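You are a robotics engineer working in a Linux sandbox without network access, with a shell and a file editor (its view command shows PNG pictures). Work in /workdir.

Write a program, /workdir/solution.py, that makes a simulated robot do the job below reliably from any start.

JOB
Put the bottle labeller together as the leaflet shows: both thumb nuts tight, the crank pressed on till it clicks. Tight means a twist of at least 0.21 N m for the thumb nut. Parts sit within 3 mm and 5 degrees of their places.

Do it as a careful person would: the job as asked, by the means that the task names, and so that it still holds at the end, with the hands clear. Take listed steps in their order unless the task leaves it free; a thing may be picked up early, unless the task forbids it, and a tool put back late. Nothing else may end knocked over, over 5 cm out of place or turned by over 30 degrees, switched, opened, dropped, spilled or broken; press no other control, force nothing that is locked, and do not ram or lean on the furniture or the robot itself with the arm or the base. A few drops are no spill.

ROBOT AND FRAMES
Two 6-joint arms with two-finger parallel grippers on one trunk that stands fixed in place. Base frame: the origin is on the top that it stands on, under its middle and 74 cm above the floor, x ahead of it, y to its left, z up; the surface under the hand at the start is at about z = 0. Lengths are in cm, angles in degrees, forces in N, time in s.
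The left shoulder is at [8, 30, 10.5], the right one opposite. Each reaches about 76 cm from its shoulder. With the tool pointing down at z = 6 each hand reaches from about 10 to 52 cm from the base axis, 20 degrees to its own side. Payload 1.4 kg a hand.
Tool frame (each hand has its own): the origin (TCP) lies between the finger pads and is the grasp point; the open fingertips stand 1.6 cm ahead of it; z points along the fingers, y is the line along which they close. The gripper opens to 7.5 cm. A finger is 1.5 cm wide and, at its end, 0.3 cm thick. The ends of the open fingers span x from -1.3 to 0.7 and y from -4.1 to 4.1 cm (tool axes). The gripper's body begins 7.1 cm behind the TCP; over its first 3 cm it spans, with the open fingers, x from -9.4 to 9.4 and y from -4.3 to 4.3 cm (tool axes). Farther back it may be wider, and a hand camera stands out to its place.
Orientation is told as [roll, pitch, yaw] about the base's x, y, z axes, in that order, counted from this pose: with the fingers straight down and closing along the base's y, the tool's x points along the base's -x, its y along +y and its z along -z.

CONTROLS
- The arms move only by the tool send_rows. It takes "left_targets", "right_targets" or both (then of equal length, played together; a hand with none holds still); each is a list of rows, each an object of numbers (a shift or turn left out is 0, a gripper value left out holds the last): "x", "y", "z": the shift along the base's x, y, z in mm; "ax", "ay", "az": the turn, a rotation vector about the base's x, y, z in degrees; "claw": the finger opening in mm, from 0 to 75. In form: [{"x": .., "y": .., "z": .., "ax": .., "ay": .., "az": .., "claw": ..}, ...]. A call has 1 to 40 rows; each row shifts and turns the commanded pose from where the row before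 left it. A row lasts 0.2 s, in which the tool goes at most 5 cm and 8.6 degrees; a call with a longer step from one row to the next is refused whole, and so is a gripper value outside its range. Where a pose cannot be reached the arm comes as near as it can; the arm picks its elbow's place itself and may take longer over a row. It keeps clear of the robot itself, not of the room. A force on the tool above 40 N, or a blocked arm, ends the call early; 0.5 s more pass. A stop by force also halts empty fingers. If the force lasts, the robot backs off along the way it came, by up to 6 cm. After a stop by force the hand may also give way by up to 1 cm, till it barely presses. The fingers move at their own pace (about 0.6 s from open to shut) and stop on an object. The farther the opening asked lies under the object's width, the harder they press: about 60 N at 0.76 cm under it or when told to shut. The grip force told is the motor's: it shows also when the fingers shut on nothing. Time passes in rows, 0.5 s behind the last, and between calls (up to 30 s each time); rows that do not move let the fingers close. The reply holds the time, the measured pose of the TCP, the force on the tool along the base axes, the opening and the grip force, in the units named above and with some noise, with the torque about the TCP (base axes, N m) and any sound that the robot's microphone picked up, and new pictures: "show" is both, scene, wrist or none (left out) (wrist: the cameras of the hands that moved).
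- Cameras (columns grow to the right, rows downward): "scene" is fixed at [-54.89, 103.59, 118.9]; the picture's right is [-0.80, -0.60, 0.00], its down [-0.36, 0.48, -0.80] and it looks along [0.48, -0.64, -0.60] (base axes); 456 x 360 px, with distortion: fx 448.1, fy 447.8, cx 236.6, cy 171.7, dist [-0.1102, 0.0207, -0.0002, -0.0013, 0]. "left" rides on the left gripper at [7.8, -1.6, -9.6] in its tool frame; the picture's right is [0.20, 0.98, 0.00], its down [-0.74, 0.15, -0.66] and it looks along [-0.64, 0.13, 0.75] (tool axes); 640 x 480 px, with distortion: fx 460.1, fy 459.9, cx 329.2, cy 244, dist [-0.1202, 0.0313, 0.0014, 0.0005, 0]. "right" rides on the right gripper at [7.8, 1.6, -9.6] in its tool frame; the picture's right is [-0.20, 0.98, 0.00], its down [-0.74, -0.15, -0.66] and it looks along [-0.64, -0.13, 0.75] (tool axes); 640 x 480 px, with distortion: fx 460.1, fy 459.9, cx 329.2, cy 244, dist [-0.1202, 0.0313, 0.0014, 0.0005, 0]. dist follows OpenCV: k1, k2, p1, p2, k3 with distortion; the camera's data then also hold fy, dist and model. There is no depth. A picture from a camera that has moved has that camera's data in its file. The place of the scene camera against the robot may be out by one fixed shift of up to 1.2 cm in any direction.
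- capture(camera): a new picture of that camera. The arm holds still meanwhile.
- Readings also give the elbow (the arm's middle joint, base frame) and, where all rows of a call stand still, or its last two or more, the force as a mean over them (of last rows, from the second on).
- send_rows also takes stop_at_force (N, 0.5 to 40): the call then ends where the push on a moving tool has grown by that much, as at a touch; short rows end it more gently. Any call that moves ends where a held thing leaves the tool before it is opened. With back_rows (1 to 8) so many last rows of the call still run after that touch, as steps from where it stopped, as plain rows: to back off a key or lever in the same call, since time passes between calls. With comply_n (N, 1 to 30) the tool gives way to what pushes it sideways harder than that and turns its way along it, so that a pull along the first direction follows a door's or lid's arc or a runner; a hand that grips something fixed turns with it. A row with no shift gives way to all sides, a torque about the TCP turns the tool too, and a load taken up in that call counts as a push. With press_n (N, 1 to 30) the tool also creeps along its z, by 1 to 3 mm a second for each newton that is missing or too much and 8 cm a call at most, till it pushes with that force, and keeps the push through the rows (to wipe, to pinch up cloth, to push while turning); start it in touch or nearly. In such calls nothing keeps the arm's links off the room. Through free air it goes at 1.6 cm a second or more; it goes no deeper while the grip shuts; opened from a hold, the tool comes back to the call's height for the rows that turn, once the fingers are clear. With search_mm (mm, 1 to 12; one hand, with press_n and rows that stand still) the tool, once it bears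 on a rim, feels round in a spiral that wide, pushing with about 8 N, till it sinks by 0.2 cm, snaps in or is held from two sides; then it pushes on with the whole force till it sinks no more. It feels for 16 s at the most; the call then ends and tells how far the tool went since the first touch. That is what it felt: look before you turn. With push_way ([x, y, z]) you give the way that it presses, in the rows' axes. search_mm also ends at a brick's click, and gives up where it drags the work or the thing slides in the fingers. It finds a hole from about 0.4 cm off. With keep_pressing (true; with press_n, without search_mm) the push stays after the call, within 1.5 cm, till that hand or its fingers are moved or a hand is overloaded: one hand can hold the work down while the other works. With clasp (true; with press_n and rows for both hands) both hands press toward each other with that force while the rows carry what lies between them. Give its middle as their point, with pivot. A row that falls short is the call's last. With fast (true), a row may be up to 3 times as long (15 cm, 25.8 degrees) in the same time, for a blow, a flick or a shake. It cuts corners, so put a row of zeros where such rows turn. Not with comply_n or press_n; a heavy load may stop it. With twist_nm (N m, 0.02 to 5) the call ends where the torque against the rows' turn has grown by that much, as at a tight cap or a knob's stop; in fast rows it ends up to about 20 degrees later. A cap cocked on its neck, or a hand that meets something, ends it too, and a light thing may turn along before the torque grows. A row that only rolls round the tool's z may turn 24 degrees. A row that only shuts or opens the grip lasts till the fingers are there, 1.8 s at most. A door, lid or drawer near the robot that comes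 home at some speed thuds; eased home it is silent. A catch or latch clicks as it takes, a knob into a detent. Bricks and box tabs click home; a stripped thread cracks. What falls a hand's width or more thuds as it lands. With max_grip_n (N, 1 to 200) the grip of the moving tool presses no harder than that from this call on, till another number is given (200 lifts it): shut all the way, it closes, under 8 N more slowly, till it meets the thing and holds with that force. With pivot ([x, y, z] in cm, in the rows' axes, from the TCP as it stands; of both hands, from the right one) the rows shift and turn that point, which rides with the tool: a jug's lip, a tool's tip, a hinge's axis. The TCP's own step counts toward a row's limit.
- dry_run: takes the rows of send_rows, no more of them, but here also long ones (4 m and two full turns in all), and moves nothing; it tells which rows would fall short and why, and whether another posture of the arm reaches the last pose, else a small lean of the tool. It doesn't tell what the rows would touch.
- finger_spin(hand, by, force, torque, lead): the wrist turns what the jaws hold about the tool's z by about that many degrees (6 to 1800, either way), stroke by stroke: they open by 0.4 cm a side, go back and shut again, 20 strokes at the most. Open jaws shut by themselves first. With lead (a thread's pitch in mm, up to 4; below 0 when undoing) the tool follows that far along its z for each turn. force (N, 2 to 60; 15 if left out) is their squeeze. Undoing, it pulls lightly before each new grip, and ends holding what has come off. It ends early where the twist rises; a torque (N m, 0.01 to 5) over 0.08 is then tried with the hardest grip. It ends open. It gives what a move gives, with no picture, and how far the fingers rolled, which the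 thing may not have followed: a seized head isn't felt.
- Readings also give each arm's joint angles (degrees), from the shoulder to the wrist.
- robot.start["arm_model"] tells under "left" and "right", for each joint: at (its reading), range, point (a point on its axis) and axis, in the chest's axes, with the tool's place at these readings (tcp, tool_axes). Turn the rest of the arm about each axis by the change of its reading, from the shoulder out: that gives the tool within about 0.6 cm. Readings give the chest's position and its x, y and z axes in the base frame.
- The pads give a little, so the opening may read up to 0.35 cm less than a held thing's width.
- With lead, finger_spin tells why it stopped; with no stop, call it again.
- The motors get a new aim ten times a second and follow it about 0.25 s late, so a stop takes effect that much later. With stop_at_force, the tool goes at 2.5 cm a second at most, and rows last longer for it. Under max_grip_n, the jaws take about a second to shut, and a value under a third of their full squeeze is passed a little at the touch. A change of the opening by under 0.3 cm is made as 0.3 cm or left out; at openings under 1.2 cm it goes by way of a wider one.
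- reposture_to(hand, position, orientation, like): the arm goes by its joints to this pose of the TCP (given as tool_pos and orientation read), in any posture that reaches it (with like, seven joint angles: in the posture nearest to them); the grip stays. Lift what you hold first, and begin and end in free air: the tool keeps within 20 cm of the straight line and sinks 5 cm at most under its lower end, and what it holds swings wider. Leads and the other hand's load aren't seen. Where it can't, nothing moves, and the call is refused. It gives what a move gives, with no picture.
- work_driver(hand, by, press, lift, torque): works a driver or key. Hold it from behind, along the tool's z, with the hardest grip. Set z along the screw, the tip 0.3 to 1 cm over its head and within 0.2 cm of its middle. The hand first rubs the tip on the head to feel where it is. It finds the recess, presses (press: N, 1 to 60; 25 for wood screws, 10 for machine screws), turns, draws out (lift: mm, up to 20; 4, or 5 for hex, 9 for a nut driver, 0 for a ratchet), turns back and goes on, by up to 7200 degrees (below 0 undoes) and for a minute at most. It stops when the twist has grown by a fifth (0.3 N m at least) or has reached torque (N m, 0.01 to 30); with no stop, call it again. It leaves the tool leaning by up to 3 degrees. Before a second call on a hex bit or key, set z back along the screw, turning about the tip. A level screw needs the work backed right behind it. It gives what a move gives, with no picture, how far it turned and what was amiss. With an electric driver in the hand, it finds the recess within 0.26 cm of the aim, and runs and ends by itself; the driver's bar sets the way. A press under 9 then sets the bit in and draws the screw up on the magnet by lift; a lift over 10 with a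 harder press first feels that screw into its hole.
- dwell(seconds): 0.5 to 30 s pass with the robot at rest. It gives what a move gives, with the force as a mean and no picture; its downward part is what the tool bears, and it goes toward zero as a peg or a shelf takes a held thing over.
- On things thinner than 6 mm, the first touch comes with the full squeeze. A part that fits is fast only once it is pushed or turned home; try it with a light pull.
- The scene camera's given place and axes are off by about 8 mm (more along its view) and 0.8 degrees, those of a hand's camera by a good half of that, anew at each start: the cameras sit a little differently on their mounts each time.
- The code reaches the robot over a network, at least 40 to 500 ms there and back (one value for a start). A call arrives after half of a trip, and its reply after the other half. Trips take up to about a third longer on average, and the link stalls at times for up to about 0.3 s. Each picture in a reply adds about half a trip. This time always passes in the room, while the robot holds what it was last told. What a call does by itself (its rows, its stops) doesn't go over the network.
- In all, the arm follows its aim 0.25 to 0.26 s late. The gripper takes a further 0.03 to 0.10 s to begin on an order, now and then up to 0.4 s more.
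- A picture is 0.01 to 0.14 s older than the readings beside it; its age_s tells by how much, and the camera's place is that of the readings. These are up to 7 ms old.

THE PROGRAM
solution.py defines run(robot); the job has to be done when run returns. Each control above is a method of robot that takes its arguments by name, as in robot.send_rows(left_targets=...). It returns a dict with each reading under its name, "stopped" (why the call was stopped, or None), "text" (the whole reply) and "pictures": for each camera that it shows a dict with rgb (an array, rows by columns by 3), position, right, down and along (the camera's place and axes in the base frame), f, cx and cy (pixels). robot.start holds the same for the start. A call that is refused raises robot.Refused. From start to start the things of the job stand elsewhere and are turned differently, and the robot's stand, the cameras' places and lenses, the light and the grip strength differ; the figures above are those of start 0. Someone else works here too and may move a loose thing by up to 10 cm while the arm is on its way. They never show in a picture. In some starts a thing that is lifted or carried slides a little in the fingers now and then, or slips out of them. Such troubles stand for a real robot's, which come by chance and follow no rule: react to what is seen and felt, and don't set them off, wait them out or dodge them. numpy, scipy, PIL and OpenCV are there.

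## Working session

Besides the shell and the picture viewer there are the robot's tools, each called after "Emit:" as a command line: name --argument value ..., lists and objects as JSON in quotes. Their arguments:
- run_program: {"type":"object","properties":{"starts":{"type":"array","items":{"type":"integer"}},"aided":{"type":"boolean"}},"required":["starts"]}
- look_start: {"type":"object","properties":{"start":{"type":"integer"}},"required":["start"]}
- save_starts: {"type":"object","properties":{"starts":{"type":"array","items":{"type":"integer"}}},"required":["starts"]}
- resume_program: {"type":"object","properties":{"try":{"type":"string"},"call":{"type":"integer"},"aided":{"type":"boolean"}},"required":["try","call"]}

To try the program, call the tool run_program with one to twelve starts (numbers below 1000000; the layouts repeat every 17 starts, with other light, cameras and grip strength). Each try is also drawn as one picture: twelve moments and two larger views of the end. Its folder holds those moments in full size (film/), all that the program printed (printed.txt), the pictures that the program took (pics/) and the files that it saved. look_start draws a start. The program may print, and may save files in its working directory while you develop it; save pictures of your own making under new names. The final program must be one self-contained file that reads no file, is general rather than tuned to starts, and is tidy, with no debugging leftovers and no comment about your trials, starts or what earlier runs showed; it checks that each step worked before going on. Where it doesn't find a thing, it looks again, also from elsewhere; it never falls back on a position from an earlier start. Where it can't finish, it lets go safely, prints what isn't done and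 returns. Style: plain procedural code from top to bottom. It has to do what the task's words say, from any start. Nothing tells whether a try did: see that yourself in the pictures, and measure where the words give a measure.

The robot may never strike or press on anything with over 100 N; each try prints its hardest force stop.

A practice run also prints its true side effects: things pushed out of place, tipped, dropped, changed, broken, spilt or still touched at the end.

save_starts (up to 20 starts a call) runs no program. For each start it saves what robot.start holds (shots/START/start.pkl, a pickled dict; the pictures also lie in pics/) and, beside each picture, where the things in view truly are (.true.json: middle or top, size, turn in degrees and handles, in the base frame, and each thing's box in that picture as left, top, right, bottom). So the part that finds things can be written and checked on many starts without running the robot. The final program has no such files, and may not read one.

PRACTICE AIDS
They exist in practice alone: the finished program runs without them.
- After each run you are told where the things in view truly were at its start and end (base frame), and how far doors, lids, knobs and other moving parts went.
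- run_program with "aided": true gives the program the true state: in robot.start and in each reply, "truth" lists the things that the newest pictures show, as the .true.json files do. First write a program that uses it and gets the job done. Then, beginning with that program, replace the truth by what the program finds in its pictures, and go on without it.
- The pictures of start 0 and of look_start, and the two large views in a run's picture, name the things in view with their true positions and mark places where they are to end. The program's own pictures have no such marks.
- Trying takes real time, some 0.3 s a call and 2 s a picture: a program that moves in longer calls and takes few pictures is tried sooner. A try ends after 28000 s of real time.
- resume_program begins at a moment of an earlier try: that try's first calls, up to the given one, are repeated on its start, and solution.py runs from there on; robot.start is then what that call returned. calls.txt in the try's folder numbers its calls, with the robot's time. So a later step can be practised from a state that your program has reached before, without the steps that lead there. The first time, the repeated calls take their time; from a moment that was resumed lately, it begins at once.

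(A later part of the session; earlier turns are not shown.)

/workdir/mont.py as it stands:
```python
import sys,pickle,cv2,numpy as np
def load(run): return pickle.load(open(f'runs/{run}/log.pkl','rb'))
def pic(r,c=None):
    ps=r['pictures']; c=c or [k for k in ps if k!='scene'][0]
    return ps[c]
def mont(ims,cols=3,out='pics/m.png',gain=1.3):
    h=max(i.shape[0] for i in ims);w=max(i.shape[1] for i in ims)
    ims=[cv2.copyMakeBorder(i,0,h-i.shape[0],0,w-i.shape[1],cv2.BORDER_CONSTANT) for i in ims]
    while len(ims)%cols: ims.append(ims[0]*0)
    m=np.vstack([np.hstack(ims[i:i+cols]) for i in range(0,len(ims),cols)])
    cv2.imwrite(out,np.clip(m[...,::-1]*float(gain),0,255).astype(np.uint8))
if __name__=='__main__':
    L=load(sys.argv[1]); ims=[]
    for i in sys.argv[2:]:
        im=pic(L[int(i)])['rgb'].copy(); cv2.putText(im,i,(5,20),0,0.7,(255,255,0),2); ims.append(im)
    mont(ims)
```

```bash
cd /workdir; cat src/85_handling.py
```

```text
# ---------------------------------------------------------------- handling parts

HOPS = ((0, 0), (-1, 0), (1, 0), (0, 1), (0, -1), (-2, 0), (2, 0))


def score_in(name, T, view):
    mark_known([view], name)
    _, share, count, _ = fit(name, T, [view], (3, 2), [0.03] * 3 + [0.003] * 3, 1.5)
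    return share * agreement(name, T, [view]) if count > 15 else None


def grips_width(hand, width):
    return -min(0.7, 0.8 * width) < opening(hand) - width < 0.4


def is_holding(hand):
    return bool(ARM[hand]['load']) and grips_width(hand, ARM[hand]['load']['grip']['width'])


def held_pose(hand):
    return true_pose(hand) @ ARM[hand]['load']['pose']


def shut(hand, force):
    send(hand, [ARM[hand]['aim']] * 5, claw=0, max_grip_n=force)


def release(hand, width):
    send(hand, [ARM[hand]['aim']] * 3, claw=width, max_grip_n=200)


def approach(name, hand, tool, width):
    """Brings the hand near its pose at a part and takes a last look. Returns that pose, put right."""
    on_part, way = inv(THINGS[name]) @ tool, way_out(tool)
    make_room(hand)
    travel(hand, solve(hand, shift(*3.5 * way) @ tool)[0], width)
    home_in(hand, tool, way, (3.0, 2.6))
    view = look(hand)
    T = fit(name, THINGS[name], [view], (20, 14, 9, 6, 4, 3, 2), [0.5, 0.5, 0.04, 0.01, 0.01, 0.01], 0.01,
            view['T'][:3, :3])[0]
    score = score_in(name, T, view)
    note('approach', name, score=score, moved=change(THINGS[name], T, centre(name)), view=view, items=[(name, T)])
    if score is not None and score < 0.25:
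        raise Trouble('the %s is no longer where it was' % name)
    THINGS[name] = levelled(name, T)
    return THINGS[name] @ on_part


def grip_part(name, grasp):
    """Closes the fingers on a part where it is."""
    hand, grip = grasp['hand'], grasp['grip']
    tool = approach(name, hand, grasp['tool'], grip['open'])
    home_in(hand, tool, way_out(tool), (2.1, 1.6, 1.0, 0.4, 0.1, 0))
    shut(hand, handling(name)['force'])
    off = (inv(true_pose(hand)) @ tool)[:3, 3] * (1, 0, 1)
    note('closed', name, width=opening(hand), off=off, force=STATE['reply'][hand + '_finger_force'])
    if not grips_width(hand, grip['width']):
        raise Trouble('the fingers missed the %s' % name)
    ARM[hand]['load'] = dict(name=name, grip=grip, pose=shift(*off) @ inv(grip['pose']))
    STATE['last seen'][name] = centre(name)
    del THINGS[name]


def see_load(hand, view):
    """Finds how the part sits in the fingers, where it may have slid or turned."""
    load, tool = ARM[hand]['load'], view['tool']
    if not is_holding(hand):
        raise Trouble('the %s has slipped out of the fingers' % load['name'])
    sink = unit(tool[2, :3] * (-1, 0, -1))
    slips = [np.zeros(6)] + [np.r_[far * sink, 0, 0, 0] for far in (-0.5, 0.5, 1.0)] \
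        + [np.r_[0, 0, 0, 0, angle, 0] for angle in (-0.3, -0.15, 0.15, 0.3)]
    fits = [fit(load['name'], tool @ nudged(load['pose'], slip, np.array([0, 0, 0.8])), [view], (14, 9, 6, 4, 3, 2),
                [0.1, 0.05, 0.1, 0.01, 0.03, 0.01], 0.01, tool[:3, :3]) for slip in slips]
    T, share, count, _ = fits[np.argmax([found[1] - 0.06 * slip.any() for found, slip in zip(fits, slips)])]
    note('load', load['name'], share=share, count=count, all=np.array([f[1] for f in fits]), moved=change(load['pose'], inv(tool) @ T, load['pose'][:3, 3]), view=view, items=[(load['name'], T)])
    if share > 0.35:
        load['pose'] = inv(tool) @ turned_to_bore(load['name'], T, [view])


def see_deck(view):
    """The deck's pose as it shows from here."""
    T, share, count = deck_in(view)
    note('deck', 'deck', share=share, count=count, moved=change(THINGS['deck'], T, centre('deck')), view=view, items=[('deck', T)])
    if count > 120 and share < 0.22:
        STATE['deck lost'] = True
        raise Trouble('the deck is no longer where it was')
    return T if share > 0.3 else THINGS['deck']


def sag(hand):
    """How far the aim lies under the tool; this is what makes the tool press."""
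    return true_pose(hand)[2, 3] - aimed(hand)[2, 3]


def bearing(hand):
    return STATE['reply'][hand + '_force'][2]


def height_over(hand, T):
    return held_pose(hand)[2, 3] - T[2, 3]


def lower(hand, T, free, top=np.inf):
    """Lowers the held part towards the pose T till it bears on something. Returns how high over T it is then.

    Free is the arm's sag with nothing under the part. The steps grow once the part is below the height top.
    """
    while not (sag(hand) > free + 0.4 and bearing(hand) > 3.5 or sag(hand) > free + 1.3 or height_over(hand, T) < -0.6):
        if height_over(hand, T) < 0.1 and (bearing(hand) > 2 or sag(hand) > free + 0.8):
            break
        push(hand, 0.6 if bearing(hand) < 2 and 0.6 < height_over(hand, T) < top - 0.3 else 0.3)
        if top < np.inf and norm((held_pose(hand) - T)[:2, 3]) > 0.55:
            raise Trouble('the %s slides down beside its place' % ARM[hand]['load']['name'])
        note('lower', '', height=height_over(hand, T), sag=sag(hand) - free, miss=miss(hand, T @ inv(ARM[hand]['load']['pose']), ARM[hand]['load']['pose'][:3, 3]), force=np.array(STATE['reply'][hand + '_force']))
    return height_over(hand, T)


def ease_off(hand):
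    """Takes the push off what the hand bears on."""
    for _ in range(7):
        if bearing(hand) > 3:
            push(hand, -min(0.09 * bearing(hand), 1.2))


def wiggle(hand, radius, twist):
    """Rubs the held part round in a circle on what it bears on, and twists it to and fro."""
    start, before, point = aimed(hand), true_pose(hand), ARM[hand]['load']['pose'][:3, 3]
    a = np.linspace(0, 2 * np.pi, max(15, int(110 * twist)))
    moves = np.c_[radius * np.cos(a), radius * np.sin(a), 0 * a, 0 * a, 0 * a, twist * np.sin(2 * a)]
    q, margin = solve(hand, np.array([nudged(start, x, apply(start, point)) for x in moves] + [start]))
    if not send(hand, q[margin >= min(0, margin[-1])]):
        raise Trouble('the %s hand was stopped' % hand)
    went = change(before, true_pose(hand), apply(before, point))
    note('wiggle', '', radius=radius, went=went, force=np.array(STATE['reply'][hand + '_force']))
    if went[2] < -0.15:
        correct(hand, went * (1, 1, 0, 0, 0, 1), point)


def let_go(hand):
    load = ARM[hand]['load']
    ease_off(hand)
    THINGS[load['name']], ARM[hand]['load'] = held_pose(hand), None
    release(hand, load['grip']['open'])
    rise(hand, way_out(aimed(hand)), 3.0)


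def set_down(grasp):
    """Sets the held part down on the table."""
    hand, load = grasp['hand'], ARM[grasp['hand']]['load']
    rest = grasp['tool'] @ inv(grasp['grip']['pose'])
    travel(hand, solve(hand, shift(z=2.5) @ grasp['tool'])[0])
    see_load(hand, look(hand))
    home_in(hand, rest @ inv(load['pose']), UP, (1.8, 1.2, 0.6), load['pose'][:3, 3])
    lower(hand, rest, sag(hand))
    let_go(hand)


def bring_over(name, grasp):
    """Brings the held part over its pin. Returns the pose of its seat as it shows, and the line of sight to the pin."""
    hand, entry = grasp['hand'], entry_of(name)
    load = ARM[hand]['load']
    on_deck = inv(THINGS['deck']) @ grasp['tool'] @ inv(grasp['grip']['pose'])
    goal = THINGS['deck'] @ on_deck
    travel(hand, solve(hand, shift(z=entry + HOVER) @ grasp['tool'])[0])
    for heights in ((1.4, 1.2), (1.0, 0.8)):
        home_in(hand, goal @ inv(load['pose']), UP, entry + np.array(heights), load['pose'][:3, 3])
        view = look(hand)
        see_load(hand, view)
        goal = see_deck(view) @ on_deck
    return goal, apply(seat(name), entry * UP) - view['T'][:3, 3]


def line_up(hand, T):
    """Brings the held part just over the pose T, and exactly in line with it."""
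    load = ARM[hand]['load']
    for _ in range(8):
        if height_over(hand, T) < 0.45:
            push(hand, -0.4)
    for height in (0.65, 0.5, 0.35, 0.25, 0.2, 0.15):
        x = miss(hand, T @ inv(load['pose']), load['pose'][:3, 3])
        note('over', '', miss=x)
        if height < 0.3 and norm(x[:2]) < 0.05 or x[2] > -0.1:
            break
        correct(hand, np.r_[0.8 * x[:2], np.clip(x[2] + height, -0.3, -0.05), 0.5 * x[3:]], load['pose'][:3, 3])


def work_down(name, hand, goal, top, enough):
    """Lowers the held part from over the height top, wiggling it where it sticks. Returns its first and last height."""
    line_up(hand, shift(z=top) @ goal)
    free = sag(hand)
    first = height = lower(hand, goal, free, top)
    for count, radius in enumerate((0.25, 0.3, 0.45, 0.6, 0.45)):
        if height < enough or count and height > top - 0.35:
            break
        wiggle(hand, radius, handling(name).get('twist', 0.12) * (1 + 0.25 * count))
        height = lower(hand, goal, free, top)
    return first, height


def insert(name, grasp):
    """Puts the held part on its pin and lowers it as far as it goes.

    Sight tells least along its own line, so a part that lands on the rim is tried farther along that line
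    first: the height at which it landed tells which way.
    """
    hand, entry = grasp['hand'], entry_of(name)
    enough = entry - 0.3 if 'nut' in name or name == 'crank' else 0.3 if name == 'reel cover' else 0.6
    for spacing in np.array([1, 1.5, 0.7]) * handling(name).get('hop', 0.18):
        goal, sight_line = bring_over(name, grasp)
        along = unit(sight_line * (1, 1, 0))
        first, height = work_down(name, hand, goal, entry, enough)
        lead = np.clip((first - entry) * (sight_line @ along) / sight_line[2], -0.3, 0.3)
        for ahead, aside in HOPS:
            if height < max(enough, entry - 0.6):
                break
            hop = (lead + spacing * ahead) * along + spacing * aside * np.cross(UP, along)
            note('hop', name, lead=lead, hop=hop, height=height - entry)
            height = work_down(name, hand, shift(*hop) @ goal, max(first, entry), enough)[1]
        if height < max(enough, 0.8):
            if 'nut' in name:
                turn_along(twisted(aimed(hand), 6 * np.arange(1, 8)), twist_nm=0.2)
            return let_go(hand)
        ease_off(hand)
        rise(hand)
    STATE['deck lost'] = True
    raise Trouble('the %s did not go onto its place' % name)


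# ---------------------------------------------------------------- nuts and crank

def turn_along(poses, **options):
    """Turns the right hand through these poses. Returns whether the twist stopped it."""
    q, margin = solve('right', poses)
    before = true_pose('right')
    ran = margin.min() > -1.5 and send('right', q, **options)
    note('turn', '', ran=ran, went=change(before, true_pose('right'), before[:3, 3]), moment=np.array(STATE['reply']['right_moment']), force=np.array(STATE['reply']['right_force']), width=opening('right'))
    if not ran and 'torque' not in (STATE['reply']['stopped'] or ''):
        raise Trouble('the right hand was stopped while it turned')
    return not ran


def twisted(T, degrees):
    """The pose turned clockwise about its own upright, for each of the angles."""
    return frame(about(2, -np.radians(degrees)) @ T[:3, :3], T[:3, 3])


def twist():
    return STATE['reply']['right_moment'][2]


def turn_to(stroke, goal):
    """Turns the open right hand, where it is, to one of the stroke's directions."""
    at = np.argmax([np.trace(tool[:3, :3].T @ aimed('right')[:3, :3]) for tool in stroke])
    way = np.linspace(at, goal, abs(goal - at) + 1).astype(int)
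    turn_along(shift(*aimed('right')[:3, 3] - stroke[at, :3, 3]) @ stroke[way])


def tighten(idle):
    """Turns the gripped nut on in small steps. Returns the greatest twist, beyond the idle one, that lasted."""
    twists, most = [0, 0], 0
    while most < TIGHT + 0.16 and len(twists) < 28:
        turn_along(twisted(aimed('right'), np.array([2.0, 2.0, 2.0])))
        twists.append(twist() - idle)
        most = max(most, np.median(twists[-3:]))
    return most


def screw(name):
    """Runs a nut down its thread, stroke by stroke, and tightens it."""
    hand, grip = 'right', handling(name)['grips'][0]
    (stroke, way_in), over = nut_stroke(name), np.clip(off_seat(name, THINGS[name])[1], 0, 0.9)
    tool = approach(name, hand, shift(z=over) @ stroke[way_in], grip['width'] + 1.4)
    stroke = shift(*(tool - stroke[way_in])[:2, 3], 0.1) @ stroke
    home_in(hand, stroke[way_in], UP, over + np.array([2.1, 1.5, 0.9, 0.4, 0.2]))
    idle, seated, turns = [0.08], False, (len(stroke) - 1) / 60
    for count in range(int(10 / turns)):
        turn_to(stroke, 0)
        home_in(hand, stroke[0], UP, max(over - LEAD * turns * count, 0) + np.array([0.05, 0]))
        shut(hand, 60 if seated else 30)
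        if not grips_width(hand, grip['width']):
            raise Trouble('the fingers missed the %s' % name)
        reached = tighten(np.median(idle)) if seated else 0
        if reached > TIGHT + 0.08:
            print('The %s is tight at %.2f N m.' % (name, reached))
            STATE['tight'].add(name)
            break
        if not seated:
            push(hand, 0.15)
        seated = not seated and turn_along(shift(*aimed(hand)[:3, 3] - stroke[0, :3, 3]) @ stroke[1:], twist_nm=0.2)
        if not seated:
            idle.append(twist())
        release(hand, grip['width'] + 1.4)
    release(hand, grip['width'] + 1.4)
    turn_to(stroke, way_in)
    THINGS[name] = seat(name)
    rise(hand, UP, 3.0)


def crank_angle(T, deck):
    return np.degrees(yaw_of(inv(deck) @ T))


def fasten_crank():
    """Takes the crank on its shaft by the hub, turns it to where the leaflet has it and presses it till it clicks."""
    name, hand = 'crank', 'right'
    angle, options = crank_angle(THINGS[name], THINGS['deck']), []
    level = seat(name) @ frame(about(2, np.radians(angle)), (0, 0, 0.15))
    for grip in grips((0, 0, 1.3), 2.4, (0, -6, 6, -12, 12), (0, 180), pads=PADS[:1]):
        for share in (1, 0.5):
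            tools = twisted(level @ grip['pose'], np.linspace(0, share * angle, 12))
            q, margin = solve(hand, frame(t=np.outer((0, 3.5), UP))[:, None] @ tools)
            room = min(margin.min() / 6, clearance(hand, q[0], grip['open'], [name, 'deck', 'winding spool']).min(), 1.5)
            merit = room - grip['cost'] + 2 * share * (room > 0.3 or abs(angle) < 20)
            options.append((merit, share, dict(hand=hand, tool=tools[0], grip=dict(grip, pose=inv(THINGS[name]) @ tools[0]))))
    _, share, grasp = max(options, key=lambda option: option[0])
    note('crank', name, angle=angle, options=np.array([o[0] for o in options]))
    grip_part(name, grasp)
    angle *= share
    for _ in range(3):
        if abs(angle) > 1 and turn_along(twisted(aimed(hand), np.linspace(0, angle, int(abs(angle) / 5) + 2)[1:]), twist_nm=0.4):
            break
        view = look(hand)
        see_load(hand, view)
        angle = crank_angle(held_pose(hand), see_deck(view)) * (share == 1)
    if share == 1:
        press(hand)
    let_go(hand)


def press(hand):
    """Pushes the held part straight down, harder and harder, till something clicks."""
    free, start = sag(hand), true_pose(hand)
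    while not STATE['clicked'] and bearing(hand) < 34 and sag(hand) < free + 6:
        aside = 0.04 * np.array(STATE['reply'][hand + '_force'][:2])
        correct(hand, np.r_[aside, -0.35, 0, 0, 0], np.zeros(3), 0.3)
        off = miss(hand, start, np.zeros(3))
        note('press', '', miss=off, sag=sag(hand) - free, force=np.array(STATE['reply'][hand + '_force']))
        if norm(off[:2]) > 1.2 or off[2] > 2:
            break


# ---------------------------------------------------------------- the job

def is_on_pin(name, T):
    beside, over, lean = off_seat(name, T)
    return beside < 0.5 and over < entry_of(name) - 0.1 and lean < 0.2


def is_done(name):
    beside, over, lean = off_seat(name, THINGS[name])
    note('check', name, beside=beside, over=over, lean=np.degrees(lean))
    if name == 'crank' and not (STATE['clicked'] and abs(crank_angle(THINGS[name], THINGS['deck'])) < 4):
        return False
    return ('nut' not in name or name in STATE['tight']) and beside < 0.3 and abs(over) < 0.27 and lean < np.radians(3.5)


def mount(name):
    """Takes a part to its seat, by way of the table if it has to be gripped anew, and sees that it sits there."""
    if STATE.pop('deck lost', False):
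        find_again('deck')
    hand = side_of(name)
    for _ in range(7):
        locate(name, hand)
        if is_done(name):
            THINGS[name] = seat(name)
            return
        hand = 'right'
        if 'nut' in name and is_on_pin(name, THINGS[name]):
            screw(name)
        elif name == 'crank' and is_on_pin(name, THINGS[name]):
            fasten_crank()
        else:
            source, target, final = plan(name)
            note('plan', name, hand=source['hand'], final=final, costs=np.array([source['cost'], target['cost'], source['grip']['cost']]), tilts=np.degrees(np.arccos(-0.99999 * np.array([source['tool'][2, 2], target['tool'][2, 2]]))), at=centre(name))
            grip_part(name, source)
            rise(source['hand'])
            if final:
                insert(name, target)
                hand = source['hand']
            else:
                set_down(target)
    raise Trouble('the %s does not come to sit in its place' % name)


def put_aside(hand):
    """Sets the held part down on a free spot, upright or else as it hangs."""
    load, R = ARM[hand]['load'], held_pose(hand)[:3, :3]
    rise(hand)
    for way in (upright(R[:, 2] * np.sign(R[2, 2])) @ R, R):
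        grasps = [grasp for spot in free_spots(load['name']) for yaw in np.radians([0, -60, 60])
                  for grasp in rate_grasps(load['name'], resting_at(load['name'], about(2, yaw) @ way, spot))
                  if grasp['hand'] == hand and grasp['grip'] is load['grip'] and np.isfinite(grasp['cost'])]
        if grasps:
            return set_down(min(grasps, key=lambda grasp: grasp['cost']))
    raise Trouble('no place was found to set the %s down' % load['name'])


def free_hand(hand, attempt):
    """Empties a hand and lifts it clear. A part that is on its pin is left there."""
    load = ARM[hand]['load']
    if not is_holding(hand):
        if load:
            STATE['last seen'][load['name']], ARM[hand]['load'] = held_pose(hand)[:3, 3], None
        release(hand, opening(hand) + 1.5)
        rise(hand, way_out(aimed(hand)))
    elif is_on_pin(load['name'], held_pose(hand)):
        let_go(hand)
    elif attempt < 2:
        put_aside(hand)
    else:
        lower(hand, np.eye(4), sag(hand))
        let_go(hand)


def recover():
    for hand in ARM:
        for attempt in range(4):
            try:
                free_hand(hand, attempt)
                break
            except Trouble as trouble:
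                print(trouble)


def managed(step, attempts, *arguments):
    """Tries a step again after each trouble. Returns whether it got done."""
    for _ in range(attempts):
        try:
            step(*arguments)
            return True
        except Trouble as trouble:
            print(trouble)
            STATE['shunned'] += [true_pose(hand) for hand in ARM]
            note('trouble', '', text=str(trouble) + ' | ' + str(STATE['reply']['stopped']))
            recover()
    return False


def run(robot):
    """Mounts the parts in their order. The peel plate, which nothing holds, is checked once more at the end."""
    STATE.update({'robot': robot, 'reply': robot.start, 'wall': -58.5, 'unseen height': 9.5, 'sightings': [],
                  'doubtful': [], 'last seen': {}, 'shunned': [], 'tight': set(), 'clicked': False})
    for hand in PARKED:
        set_up_arm(hand, robot.start)
    left = list(SEATS) + ['peel plate']
    if managed(survey, 2):
        for name in STATE['doubtful']:
            managed(locate, 1, name, side_of(name))
        while left and managed(mount, 5, left[0]):
            left.pop(0)
            STATE['shunned'].clear()
    for hand in ARM:
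        managed(park, 2, hand)
    print('Not in place: ' + ', '.join(dict.fromkeys(left)) if left else 'The labeller is put together.')
```

```bash
cd /workdir; ls runs | tail -14; cat lg.sh drop.py hooks.py; cat t31.py t38.py
```

```text
019_start420
019_start422
019_start423
019_start424
020_start510
020_start511
020_start512
020_start515
020_start516
020_start518
020_start521
020_start523
020_start524
020_start526
#!/bin/bash
grep -v -E "^(left_|right_(elbow|joint|moment|mean|force|finger)|chest|right joints|left joints)" runs/$1/log.txt | cut -c1-200
# practice only: let go of parts in mid carry, to try the recovery
_DROPPED, _DR, _TRAVEL, _TRUTH = {}, [None], [0], {}
_send, _travel, _note = send, travel, note
_LIMIT = 5500
def travel(*a, **k):
    _TRAVEL[0] = 1
    try: return _travel(*a, **k)
    finally: _TRAVEL[0] = 0
def send(hand, path, claw=None, **o):
    load = ARM[hand]['load']
    if _DR[0] is None: _DR[0] = np.random.default_rng(int(abs(ARM['left']['told'][:3, 3].sum() + STATE['robot'].start['pictures']['left']['rgb'].sum())))
    if _TRAVEL[0] and load and claw is None and len(path) > 6 and load['name'] not in _DROPPED and is_holding(hand) and _DR[0].random() < _P:
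        k = _DR[0].integers(2, len(path)); _DROPPED[load['name']] = 1
        _send(hand, path[:k]); _note('DROP', load['name'], at=held_pose(hand)[:3, 3], up=held_pose(hand)[2, :3])
        _send(hand, [ARM[hand]['aim']] * 3, claw=opening(hand) + 1.2); _send(hand, [ARM[hand]['aim']] * 4, claw=0)
        ARM[hand]['aim'] = joints(hand); return False
    return _send(hand, path, claw, **o)
_P = 0.4
_managed = managed
def managed(step, attempts, *a):
    ok = _managed(step, attempts, *a)
    if not ok and step is mount: _note('FAILED', a[0]); print('FAILED', a[0]); return True
    return ok
def screw(name):
    STATE['tight'].add(name); STATE['skip'] = name
_is_done = is_done
def is_done(name):
    return ('nut' in name and is_on_pin(name, THINGS[name])) or _is_done(name)


# ---------------------------------------------------------------- DEV
import pickle, time, traceback, copy
_LOG, _PICS, _N = [], [], [0]
def _fmt(k, v):
    if isinstance(v, np.ndarray) and v.shape == (6,): v = v * [10, 10, 10, 57.3, 57.3, 57.3]; return k + '=[' + ' '.join('%.1f' % x for x in v) + ']'
    if isinstance(v, np.ndarray): return k + '=[' + ' '.join('%.2f' % x for x in v.ravel()) + ']'
    if isinstance(v, (float, np.floating)): return '%s=%.2f' % (k, v)
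    return '%s=%s' % (k, v)
def note(tag, name, view=None, items=(), **k):
    line = '%4d %6.0f %s %s ' % (_N[0], STATE['reply']['time_s'], tag, name) + ' '.join(_fmt(a, b) for a, b in k.items())
    if view is not None:
        line += ' pic%d' % view['id']; _PICS[view['id']].setdefault('items', []).extend(items)
    open('log.txt', 'a').write(line + '\n')
_make_view = make_view
def make_view(hand, picture):
    v = _make_view(hand, picture); v['id'] = len(_PICS)
    _PICS.append(dict(hand=hand, picture={**picture, 'rgb': cv2.imencode('.jpg', picture['rgb'], [1, 97, cv2.IMWRITE_JPEG_SAMPLING_FACTOR, cv2.IMWRITE_JPEG_SAMPLING_FACTOR_444])[1]}, width=v['width'], call=_N[0],
                      load=v['load'] and dict(name=v['load']['name'], pose=v['load']['pose'].copy()), things=dict(THINGS)))
    return v
class _Robot:
    def __init__(s, r): s.r = r; s.start = r.start; s.Refused = r.Refused
    def __getattr__(s, n):
        def f(**k):
            if time.time() - _T0[0] > globals().get('_LIMIT', 4500): raise RuntimeError('dev time limit')
            _N[0] += 1; r = getattr(s.r, n)(**k)
            _LOG.append(dict(n=_N[0], control=n, args=k, aim={h: ARM[h]['aim'].copy() for h in ARM}, reply={a: b for a, b in r.items() if a != 'pictures'}))
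            extra = {a: b for a, b in r.items() if b is not None and not a.startswith(('left_', 'right_', 'chest', 'left joints', 'right joints')) and a not in ('time_s', 'text', 'pictures', 'truth')}
            if extra and n != 'capture': open('log.txt', 'a').write('%4d ! %s\n' % (_N[0], extra))
            return r
        return f
def _dump(robot):
    pickle.dump(dict(log=_LOG, pics=_PICS, arm={h: {k: v for k, v in a.items() if k != 'view'} for h, a in ARM.items()}, things=THINGS, wall=STATE['wall'], snap=_SNAP), open('dev.pkl', 'wb'))
_SNAP, _RESUME = {}, None
_mount = mount
def _state():
    return pickle.dumps(dict(arm={h: {k: ({a: b for a, b in v.items() if a in ('hand', 'f', 'c', 'width', 'load', 'q', 'inside', 'T', 'tool')} if k == 'view' else v) for k, v in a.items()} for h, a in ARM.items()},
        things=THINGS, state={k: v for k, v in STATE.items() if k not in ('robot', 'reply', 'sightings')}))
def mount(name):
    if not any(a['load'] for a in ARM.values()): _SNAP[name, _N[0]] = _state()
    note('mount', name, real=time.time() - _T0[0]); _dump(None)
    _mount(name)
_T0 = [0]
def _resumed(robot):
    import zlib, base64
    name, n, blob = _RESUME; S = pickle.loads(zlib.decompress(base64.b64decode(blob))); _N[0] = n
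    ARM.update(S['arm']); THINGS.update(S['things']); STATE.update(S['state'], robot=robot, reply=robot.start, shunned=[])
    left = list(SEATS)[list(SEATS).index(name):]
    left = [n for n in left if n not in globals().get('_SKIP', ())][:globals().get('_COUNT', 99)]
    while left and managed(mount, globals().get('_TRIES', 5), left[0]): left.pop(0)
    for hand in ARM: managed(park, 2, hand)
    print('left', left)
_run = run
def run(robot):
    t0 = _T0[0] = time.time()
    try: (_resumed if _RESUME else _run)(_Robot(robot))
    except Exception: print(traceback.format_exc()[-1500:])
    finally: _dump(robot); print('real %.0f s, cpu %.0f s, %d MB, %d calls, %d pics' % (time.time() - t0, time.process_time(), __import__('resource').getrusage(0).ru_maxrss // 1024, _N[0], len(_PICS)))
from dev import *
import sys
def snap(run,name):
    D=load_run(run); k=[k for k in D['snap'] if k[0]==name or str(k[1])==name][0]; S=pickle.loads(D['snap'][k])
    ARM.update(S['arm']); THINGS.clear(); THINGS.update(S['things']); STATE.update(S['state']); return D
if __name__=='__main__':
  for s in (102,104,107,109,111,115):
    snap('014_start%d'%s,'thumb nut 1'); name='thumb nut 1'
    print(s,'leaflet',centre('leaflet').round(1) if 'leaflet' in THINGS else None,'wall',round(STATE['wall'],1),'missing',[n for n in SEATS if n not in THINGS],len(nut_stroke(name)[0])*6)
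    if s==111:
        print({k:centre(k).round(0).tolist() for k in THINGS})
        grip = handling(name)['grips'][0]
        tools = seat(name) @ frame(about(2, -np.radians(np.arange(0, 360, 12)))) @ grip['pose']
        q, margin = solve('right', frame(t=np.outer((0, 1.2, 4), UP))[:, None] @ tools)
        print(margin[:2].min(0).round()); print(clearance('right', q[0], grip['open'], [name, 'deck', 'reel cover', 'bridge bar']))
from dev import *
import sys
def at_call(D,n):
    e=D['log'][n-1]; assert e['n']==n
    r=[x['reply'] for x in D['log'][:n] if 'right_tool_pos' in x['reply']][-1]; STATE['reply']=r
    for h in ARM: ARM[h]['aim']=D['log'][min(n,len(D['log'])-1)]['aim'][h]
    p=[p for p in D['pics'] if p['call']<=n][-1]; THINGS.clear(); THINGS.update(p['things']); return r
def parts(hand,q,width,load=None):
    balls=hand_balls(hand,width); P=apply(true_pose(hand,q),balls[:,:3]); _,links,axes=forward(hand,q); out={}
    out['room']=(gap_to_room(P)-balls[:,3]).min()
    for n,T in THINGS.items(): out[n]=(gap_to_shape(shape_of(n),apply(inv(T),P))-balls[:,3]).min()
    out['table']=(P[:,2]-balls[:,3]).min()
    m=np.array([links[3],links[4]-6*axes[4]]); out['motors room']=gap_to_room(m).min()-4.8; out['motors things']=gap_to_things(m).min()-4.8
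    return {k:round(float(v),1) for k,v in out.items() if v<4}
if __name__=='__main__':
    D=load_run(sys.argv[1]); hand=sys.argv[2]; print('wall',STATE['wall'])
    for n in map(int,sys.argv[3:]):
        r=at_call(D,n); q=joints(hand); print(n,D['log'][n-1]['control'],'q',np.degrees(q).round(),'aim',np.degrees(ARM[hand]['aim']).round(),'tcp',true_pose(hand)[:3,3].round(1),'z',true_pose(hand)[:3,2].round(2),'F',r[hand+'_force'],parts(hand,q,opening(hand)))
        print('    links',forward(hand,q)[1][2:5].round(1).tolist(),'cam',(true_pose(hand)@ARM[hand]['mount'])[:3,3].round(1))
```

```bash
cd /workdir; for s in 515 516 523; do echo == $s; ./lg.sh 020_start$s | grep -E " (DROP|FAILED|trouble|search|again|plan) |heard| ! " | cut -c1-190 | grep -A22 -E "DROP (peel|bridge)" | head -60; done
```

```text
== 515
 729   1502 DROP peel plate at=[41.03 -46.42 9.58] up=[-0.05 -0.01 1.00]
 731   1505 trouble  text=the right hand was stopped on its way | None
 752   1545 search peel plate score=0.52 at=[42.51 -59.15 0.53]
 772   1595 search peel plate score=0.48 at=[34.74 -67.50 0.35]
 793   1654 search peel plate score=0.52 at=[42.44 -57.71 0.48]
 799   1685 trouble  text=no grasp was found for the peel plate | None
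 811   1724 trouble  text=no grasp was found for the peel plate | None
 813 ! {'right hand out of reach, approached as far as the arm can': 'row 4 (row 4: joint 4 at its end (1 is at the shoulder); short by 0.6 cm and 0.0 degrees)'}
 815 ! {'right hand out of reach, approached as far as the arm can': 'row 2 (row 2: joint 4 at its end (1 is at the shoulder); short by 0.7 cm and 0.0 degrees)'}
 817 ! {'right hand out of reach, approached as far as the arm can': 'row 2 (row 2: joint 4 at its end (1 is at the shoulder); short by 0.6 cm and 0.0 degrees)'}
 819 ! {'right hand out of reach, approached as far as the arm can': 'row 2 (row 2: joint 4 at its end (1 is at the shoulder); short by 0.5 cm and 0.0 degrees)'}
 828   1760 trouble  text=no grasp was found for the peel plate | None
 840   1794 trouble  text=no grasp was found for the peel plate | None
 844   1810 FAILED peel plate 
 866   1869 search winding spool score=0.67 at=[34.55 -38.72 0.79]
 872   1883 plan winding spool hand=right final=True costs=[0.19 0.29 0.31] tilts=[15.15 15.00] at=[34.48 -38.59 3.47]
 925   1961 plan crank hand=right final=True costs=[1.19 0.69 1.30] tilts=[24.92 62.00] at=[42.34 -51.83 2.17]
 991 ! {'heard': 'snap'}
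1010   2107 trouble  text=no grasp was found for the peel plate | None
1022   2143 trouble  text=no grasp was found for the peel plate | None
1033   2177 trouble  text=no grasp was found for the peel plate | None
1044   2210 trouble  text=no grasp was found for the peel plate | None
1055   2240 trouble  text=no grasp was found for the peel plate | None
== 516
== 523
 622   1139 DROP bridge bar at=[25.87 -44.50 5.61] up=[-0.00 0.00 1.00]
 624   1142 trouble  text=the right hand was stopped on its way | None
 645   1185 search bridge bar score=0.76 at=[25.90 -44.49 1.21]
 652   1214 trouble  text=no grasp was found for the bridge bar | None
 663   1236 trouble  text=no grasp was found for the bridge bar | None
 674   1267 trouble  text=no grasp was found for the bridge bar | None
 685   1292 trouble  text=no grasp was found for the bridge bar | None
 689   1303 FAILED bridge bar 
 697   1327 plan thumb nut 2 hand=left final=False costs=[0.55 0.97 0.00] tilts=[0.26 0.26] at=[23.46 8.45 1.68]
 729   1391 plan thumb nut 2 hand=right final=True costs=[0.54 0.00 0.13] tilts=[6.01 6.01] at=[15.09 -4.21 0.92]
 773   1470 plan peel plate hand=right final=True costs=[0.68 0.16 0.50] tilts=[24.00 24.00] at=[40.85 -58.99 3.68]
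 787   1493 DROP peel plate at=[36.84 -31.53 7.22] up=[0.08 -0.01 1.00]
 789   1496 trouble  text=the right hand was stopped on its way | None
 810   1537 search peel plate score=0.62 at=[50.89 -26.72 0.07]
 816   1555 plan peel plate hand=right final=False costs=[1.30 1.84 3.80] tilts=[27.78 28.00] at=[48.13 -27.47 0.37]
 847   1615 plan peel plate hand=right final=False costs=[1.40 0.53 3.80] tilts=[26.78 62.00] at=[13.94 -4.01 0.61]
 861 ! {'stopped': 'stopped in row 30 (right hand): the held thing left the tool; the commanded pose is now the measured one', 'stopped in row 30 (right hand)': 'the held thing left the tool
 861   1642 trouble  text=the right hand was stopped on its way | stopped in row 30 (right hand): the held thing left the tool; the commanded pose is now the measured one
 882   1685 search peel plate score=0.66 at=[12.10 -9.54 0.36]
 889   1708 plan peel plate hand=right final=False costs=[4.23 0.66 3.59] tilts=[39.87 52.00] at=[11.62 -6.92 0.23]
 895 ! {'right hand out of reach, approached as far as the arm can': "row 2 (row 2: the arm would meet the robot's body; short by 0.3 cm and 0.0 degrees)"}
 895   1723 trouble  text=the right hand was stopped | None
 907   1745 plan peel plate hand=right final=False costs=[5.04 0.66 3.59] tilts=[40.20 52.00] at=[11.76 -6.95 0.36]
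 915 ! {'right hand out of reach, approached as far as the arm can': "row 1 (row 1: the arm would meet the robot's body; short by 0.4 cm and 0.0 degrees)"}
 915   1768 trouble  text=the right hand was stopped | None
 928   1798 plan peel plate hand=right final=False costs=[7.80 0.66 3.59] tilts=[38.31 52.00] at=[11.64 -7.01 0.17]
 936 ! {'right hand out of reach, approached as far as the arm can': "row 1 (row 1: the arm would meet the robot's body; short by 0.5 cm and 0.0 degrees)"}
 936   1815 trouble  text=the right hand was stopped | None
 940   1825 FAILED peel plate 
 949   1846 plan winding spool hand=right final=True costs=[0.22 0.33 0.31] tilts=[15.04 15.00] at=[38.81 -38.83 3.60]
1003   1929 plan crank hand=right final=False costs=[0.76 0.47 2.81] tilts=[9.68 20.71] at=[35.20 -55.14 2.09]
1017   1972 DROP crank at=[23.68 -18.66 9.20] up=[0.21 -0.96 -0.17]
1019   1974 trouble  text=the right hand was stopped on its way | None
1040   2028 search crank score=0.63 at=[25.35 -9.81 1.34]
```

```bash
cd /workdir; cat sh.py dev.py; ./lg.sh 020_start515 | awk '$1>=729 && $1<=845' | grep -v -E " (follow|lower|over|deck) " | cut -c1-170
```

```text
from dev import *
import sys
a=sys.argv[2:]; k=dict(x.split('=') for x in a if '=' in x); ids=[]
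for x in a:
    if '=' not in x: ids+=list(range(int(x.split('-')[0]),int(x.split('-')[-1])+1))
show(sys.argv[1],ids,**{n:eval(v) for n,v in k.items()})
import glob,pickle,cv2,numpy as np
from mont import mont
np.set_printoptions(precision=2,suppress=True,linewidth=200)
for f in sorted(glob.glob('/workdir/src/*.py')): exec(compile(open(f).read(),f,'exec'))
def draw(v,items,s=1,crop=None,gain=1.5):
    im=cv2.resize(np.clip(v['rgb']*float(gain),0,255).astype(np.uint8),None,fx=s,fy=s,interpolation=cv2.INTER_CUBIC); c=None
    for name,T in items:
        u=outline(v,name,T)[1]
        if c is None: c=project(v,apply(T,middle_of(shape_of(name))))*s
        for a in np.rint((u+.5)*s-.5).astype(int): im[max(a[1],0):a[1]+1+(s>2),max(a[0],0):a[0]+1+(s>2)]=(255,0,255)
    if crop: im=cv2.getRectSubPix(im,(crop,crop),(float(round(c[0]))+.5,float(round(c[1]))+.5))
    return im
def explore_views(run):
    L=pickle.load(open(f'/workdir/runs/{run}/log.pkl','rb')); THINGS.clear()
    STATE.update({'reply':L[0],'wall':-59,'unseen height':0})
    for h in('right','left'): set_up_arm(h,L[0])
    V=[]
    for r in L[1:]:
        STATE['reply']=r['read']; h=r['hand']; v=make_view(h,r['pictures'][h]); v.update(tag=r['tag'],of=r.get('of'),truth=r['truth'])
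        if r['tag']=='park': ARM[h]['mount'],s=fit_mount(v); place_view(v); print(h,'mount',s.round(2),change(ARM[h]['told'],ARM[h]['mount'],ARM[h]['told'][:3,3]))
        V.append(v)
    return L,V
def calibrated(run):
    L,V=explore_views(run); A,T=pickle.load(open(f'/workdir/runs/{run}/cal.pkl','rb')); ARM.update(A); THINGS.update(T)
    for v in V: place_view(v)
    return L,V
def note(*a,**k): pass
def load_run(run):
    D=pickle.load(open(f'/workdir/runs/{run}/dev.pkl','rb')); ARM.clear(); ARM.update(D['arm']); THINGS.clear(); THINGS.update(D['things'])
    STATE.update({'wall':D['wall'],'unseen height':0,'sightings':[],'last seen':{},'shunned':[]}); STATE['D']=D
    return D
def view_at(i,restore=True):
    p=STATE['D']['pics'][i]; h=p['hand']; STATE['reply']={h+'_gripper_width':p['width']}; ARM[h]['load']=p['load']
    v=make_view(h,{**p['picture'],'rgb':cv2.imdecode(p['picture']['rgb'],1)}); v['id']=i; v['items']=p.get('items',[]); v['call']=p['call']
    if restore: THINGS.clear(); THINGS.update(p['things'])
    return v
def show(run,ids,cols=3,s=1,crop=None,allthings=False,gain=1.4,plain=False):
    load_run(run); ims=[]
    for i in ids:
        v=view_at(i); it=list(THINGS.items()) if allthings else v['items']
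        if crop and not it: it=[('deck',THINGS['deck'])]
        im=draw(v,[] if plain else it,s,crop,gain) if s>=1 else cv2.resize(draw(v,it,1,None,gain),None,fx=s,fy=s,interpolation=cv2.INTER_AREA)
        cv2.putText(im,str(i),(5,20),0,.7,(255,255,0),2); ims.append(im)
    mont(ims,cols,gain=1)
_make_view0=make_view
def make_view(hand,picture):
    v=_make_view0(hand,picture); f,cx,cy=picture['f'],picture['cx'],picture['cy']
    mx,my=cv2.initUndistortRectifyMap(np.array([[f,0,cx],[0,picture['fy'],cy],[0,0,1]]),np.array(picture['dist']),None,np.array([[f,0,cx+30],[0,f,cy+25],[0,0,1]]),(WIDTH,HEIGHT),cv2.CV_32FC1)
    v['rgb']=cv2.remap(picture['rgb'],mx,my,cv2.INTER_CUBIC,borderMode=cv2.BORDER_REPLICATE); return v
 729   1502 DROP peel plate at=[41.03 -46.42 9.58] up=[-0.05 -0.01 1.00]
 731   1505 trouble  text=the right hand was stopped on its way | None
 735   1511 mount peel plate real=1036.26
 752   1545 search peel plate score=0.52 at=[42.51 -59.15 0.53]
 758   1566 locate peel plate score=0.40 moved=[0.7 -5.3 -1.2 3.4 0.8 -1.0] pic160
 772   1595 search peel plate score=0.48 at=[34.74 -67.50 0.35]
 793   1654 search peel plate score=0.52 at=[42.44 -57.71 0.48]
 799   1685 locate peel plate score=0.48 moved=[0.6 5.7 -0.3 8.5 0.7 2.9] pic180
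 799   1685 check peel plate beside=29.45 over=-3.52 lean=89.45
 799   1685 trouble  text=no grasp was found for the peel plate | None
 803   1702 mount peel plate real=1179.47
 811   1724 locate peel plate score=0.59 moved=[1.8 1.7 -0.6 0.3 -1.8 0.4] pic183
 811   1724 check peel plate beside=29.33 over=-3.58 lean=89.68
 811   1724 trouble  text=no grasp was found for the peel plate | None
 813 ! {'right hand out of reach, approached as far as the arm can': 'row 4 (row 4: joint 4 at its end (1 is at the shoulder); short by 0.6 cm and 0.0 degrees)'}
 815 ! {'right hand out of reach, approached as far as the arm can': 'row 2 (row 2: joint 4 at its end (1 is at the shoulder); short by 0.7 cm and 0.0 degrees)'}
 817 ! {'right hand out of reach, approached as far as the arm can': 'row 2 (row 2: joint 4 at its end (1 is at the shoulder); short by 0.6 cm and 0.0 degrees)'}
 819 ! {'right hand out of reach, approached as far as the arm can': 'row 2 (row 2: joint 4 at its end (1 is at the shoulder); short by 0.5 cm and 0.0 degrees)'}
 821   1744 mount peel plate real=1207.53
 828   1760 locate peel plate score=0.68 moved=[-2.9 -7.5 -6.2 0.4 2.3 -0.8] pic186
 828   1760 check peel plate beside=30.00 over=-4.20 lean=89.77
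 828   1760 trouble  text=no grasp was found for the peel plate | None
 832   1775 mount peel plate real=1231.09
 840   1794 locate peel plate score=0.53 moved=[3.2 8.2 6.9 -1.6 4.5 0.3] pic189
 840   1794 check peel plate beside=29.27 over=-3.51 lean=88.84
 840   1794 trouble  text=no grasp was found for the peel plate | None
 844   1810 FAILED peel plate 
 844   1810 mount winding spool real=1264.56
```

```bash
cd /workdir; python sh.py 020_start515 153-158 180 183 186 cols=3 s=0.7 allthings=True
```

```text
(no output)
```

View /workdir/pics/m.png

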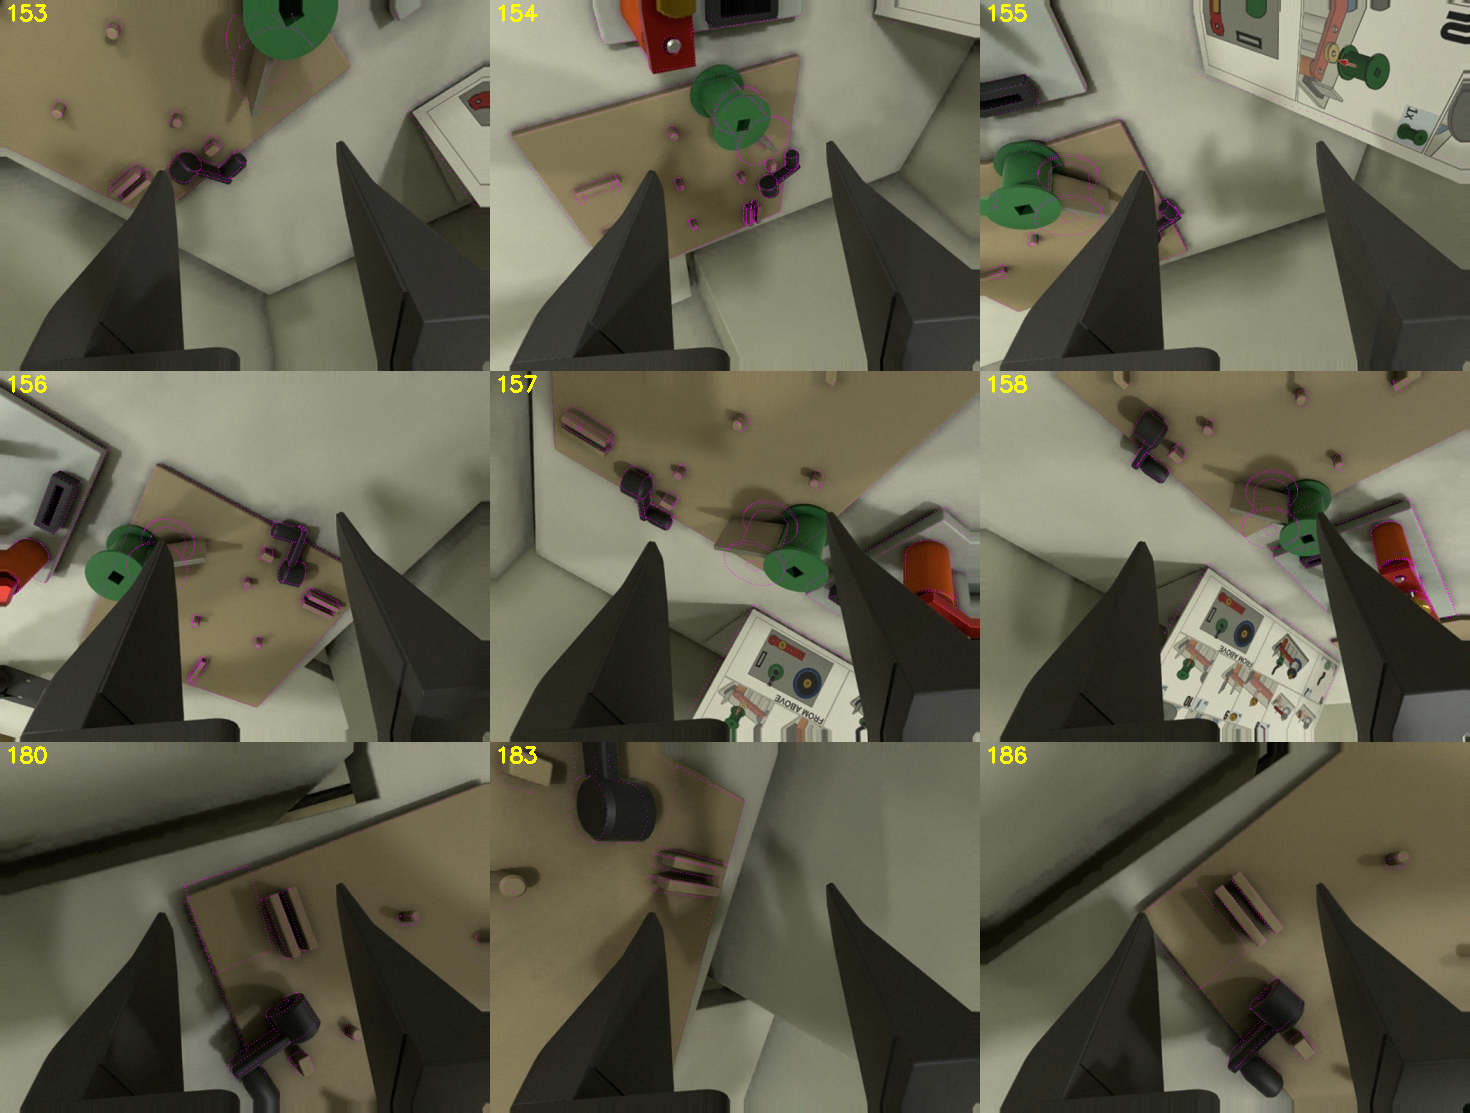

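```bash
cd /workdir; for d in runs/01[3-9]_* runs/020_*; do [ -f $d/log.txt ] || continue; awk -v d=$(basename $d) '/ mount /{p=$4" "$5" "$6} / DROP /{drop=$1} / trouble .*(left the tool|slipped out)/{ sub(/real=.*/,"",p); print d, $1, p, substr($0, index($0,"text="), 75)}' $d/log.txt; done | cut -c1-130; ls -d runs/01[3-9]_* | cut -c6-8 | uniq -c
```

```text
014_start104 77 reel plate  text=the left hand was stopped on its way | stopped in row 4 (left hand): t
014_start104 668 bridge bar  text=the right hand was stopped on its way | stopped in row 25 (right hand)
014_start107 385 thumb nut 1 text=the right hand was stopped while it turned | stopped in row 22 (right 
014_start109 610 press roller  text=the right hand was stopped on its way | stopped in row 7 (right hand):
014_start111 535 thumb nut 1 text=the right hand was stopped while it turned | stopped in row 13 (right 
014_start111 600 thumb nut 1 text=the right hand was stopped while it turned | stopped in row 13 (right 
017_start307 559 bridge bar  text=the right hand was stopped on its way | stopped in row 8 (right hand):
017_start309 657 guide roller 2 text=the right hand was stopped on its way | stopped in row 4 (right hand):
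017_start310 235 thumb nut 1 text=the left hand was stopped on its way | stopped in row 7 (left hand): t
017_start310 453 guide roller 1 text=the right hand was stopped on its way | stopped in row 26 (right hand)
017_start315 247 reel cover  text=the left hand was stopped | stopped in row 3 (left hand): the held thi
017_start316 289 thumb nut 1 text=the right hand was stopped | stopped in row 7 (right hand): the held t
017_start316 797 thumb nut 2 text=the right hand was stopped on its way | stopped in row 13 (right hand)
019_start415 666 thumb nut 2 text=the right hand was stopped on its way | stopped in row 5 (right hand):
019_start424 492 guide roller 2 text=the right hand was stopped on its way | stopped in row 27 (right hand)
020_start512 764 thumb nut 2 text=the right hand was stopped on its way | stopped in row 8 (right hand):
020_start523 861 peel plate  text=the right hand was stopped on its way | stopped in row 30 (right hand)
      1 013
      6 014
      1 015
     12 016
     10 017
      2 018
     10 019
```

```bash
cd /workdir; for x in "017_start307 559" "017_start309 657" "017_start310 235" "017_start310 453" "017_start315 247" "017_start316 289" "017_start316 797" "019_start415 666" "019_start424 492" "020_start512 764" "014_start104 668" "014_start109 610"; do set -- $x; echo "== $x"; ./lg.sh $1 | awk -v n=$2 '$1>=n-14 && $1<=n+30' | grep -E " (closed|search|plan) " | cut -c1-150; done
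```

```text
== 017_start307 559
 545   1071 plan bridge bar hand=right final=True costs=[0.55 0.40 0.00] tilts=[0.26 0.26] at=[24.14 -44.15 1.93]
 557   1090 closed bridge bar width=2.53 off=[-0.09 0.00 -0.01] force=52.90
 580   1134 search bridge bar score=0.61 at=[24.92 -42.24 1.62]
 586   1153 plan bridge bar hand=right final=True costs=[0.96 0.34 0.50] tilts=[24.00 24.00] at=[24.96 -42.32 1.92]
== 017_start309 657
 643   1414 plan guide roller 2 hand=right final=True costs=[2.76 2.57 2.29] tilts=[40.68 52.00] at=[36.33 -26.31 2.74]
 655   1430 closed guide roller 2 width=1.99 off=[0.21 -0.00 -0.03] force=52.40
 678   1479 search guide roller 2 score=0.44 at=[52.03 -17.74 0.01]
== 017_start310 235
 221    515 plan thumb nut 1 hand=left final=False costs=[0.75 1.00 0.00] tilts=[0.26 0.26] at=[27.58 15.87 1.70]
 233    537 closed thumb nut 1 width=2.90 off=[-0.02 0.00 -0.16] force=35.90
 255    582 search thumb nut 1 score=0.76 at=[26.91 15.29 0.82]
 261    600 plan thumb nut 1 hand=left final=False costs=[0.36 0.40 1.20] tilts=[0.26 0.26] at=[26.90 15.31 1.61]
== 017_start310 453
 439   1062 plan guide roller 1 hand=right final=True costs=[0.38 1.92 1.09] tilts=[37.96 52.00] at=[35.29 -59.66 1.46]
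 451   1085 closed guide roller 1 width=2.04 off=[0.04 -0.00 -0.05] force=51.80
 473   1146 search guide roller 1 score=0.57 at=[27.72 -39.63 2.09]
== 017_start315 247
 234    500 plan reel cover hand=left final=True costs=[0.38 0.47 1.70] tilts=[25.19 24.00] at=[42.38 8.48 2.10]
 246    515 closed reel cover width=2.44 off=[-0.07 -0.00 -0.05] force=35.80
 267    556 search reel cover score=0.75 at=[43.18 7.05 1.05]
 274    576 plan reel cover hand=left final=True costs=[0.38 0.48 1.70] tilts=[23.43 24.00] at=[43.18 7.18 2.25]
== 017_start316 289
 275    551 plan thumb nut 1 hand=right final=True costs=[1.60 0.00 0.13] tilts=[6.01 6.00] at=[19.96 -22.01 0.64]
 288    576 closed thumb nut 1 width=2.91 off=[-0.02 0.00 0.06] force=34.60
 309    633 search thumb nut 1 score=0.67 at=[19.88 -22.04 0.13]
 318    666 plan thumb nut 1 hand=right final=True costs=[1.05 0.00 0.13] tilts=[6.01 6.00] at=[19.61 -22.11 0.75]
== 017_start316 797
 795   1630 closed thumb nut 2 width=2.88 off=[-0.04 0.00 -0.05] force=35.10
 817   1692 search thumb nut 2 score=0.64 at=[25.02 -5.41 -0.51]
 826   1725 plan thumb nut 2 hand=right final=False costs=[1.34 0.35 1.20] tilts=[0.26 0.26] at=[24.98 -5.45 0.30]
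== 019_start415 666
 652   1417 plan thumb nut 2 hand=right final=True costs=[0.75 0.00 0.13] tilts=[6.01 6.01] at=[19.99 -8.30 0.81]
 664   1438 closed thumb nut 2 width=2.89 off=[-0.10 -0.00 -0.12] force=37.50
 687   1495 search thumb nut 2 score=0.59 at=[24.63 -5.93 1.47]
== 019_start424 492
 490   1126 closed guide roller 2 width=2.09 off=[-0.11 0.00 -0.05] force=54.00
 512   1175 search guide roller 2 score=0.71 at=[35.03 -15.80 2.89]
 518   1195 plan guide roller 2 hand=right final=False costs=[0.37 0.39 3.77] tilts=[14.65 15.00] at=[33.23 -17.48 2.88]
== 020_start512 764
 750   1489 plan thumb nut 2 hand=right final=True costs=[0.62 0.00 0.13] tilts=[6.01 6.00] at=[20.00 -7.89 0.87]
 762   1508 closed thumb nut 2 width=2.86 off=[-0.09 -0.00 -0.11] force=34.50
 785   1562 search thumb nut 2 score=0.63 at=[24.90 -9.82 -0.38]
 793   1591 plan thumb nut 2 hand=right final=True costs=[3.10 0.00 0.13] tilts=[6.01 6.00] at=[24.80 -9.89 0.34]
== 014_start104 668
 654   1374 plan bridge bar hand=right final=True costs=[0.45 0.45 0.00] tilts=[0.26 0.26] at=[23.20 -42.58 2.03]
 666   1392 closed bridge bar width=2.51 off=[0.07 0.00 -0.12] force=57.90
 688   1438 search bridge bar score=0.79 at=[27.88 -33.09 0.73]
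 694   1456 plan bridge bar hand=right final=True costs=[1.32 0.62 1.20] tilts=[0.69 0.26] at=[27.78 -33.07 1.26]
== 014_start109 610
 596   1217 plan press roller hand=right final=True costs=[0.85 1.92 2.29] tilts=[39.28 52.00] at=[36.38 -60.23 1.66]
 608   1234 closed press roller width=3.09 off=[-0.14 0.00 -0.05] force=45.10
 631   1280 search press roller score=0.84 at=[38.04 -63.39 1.18]
 637   1294 plan press roller hand=right final=True costs=[0.87 1.92 2.29] tilts=[38.58 52.00] at=[37.99 -60.81 1.60]
```

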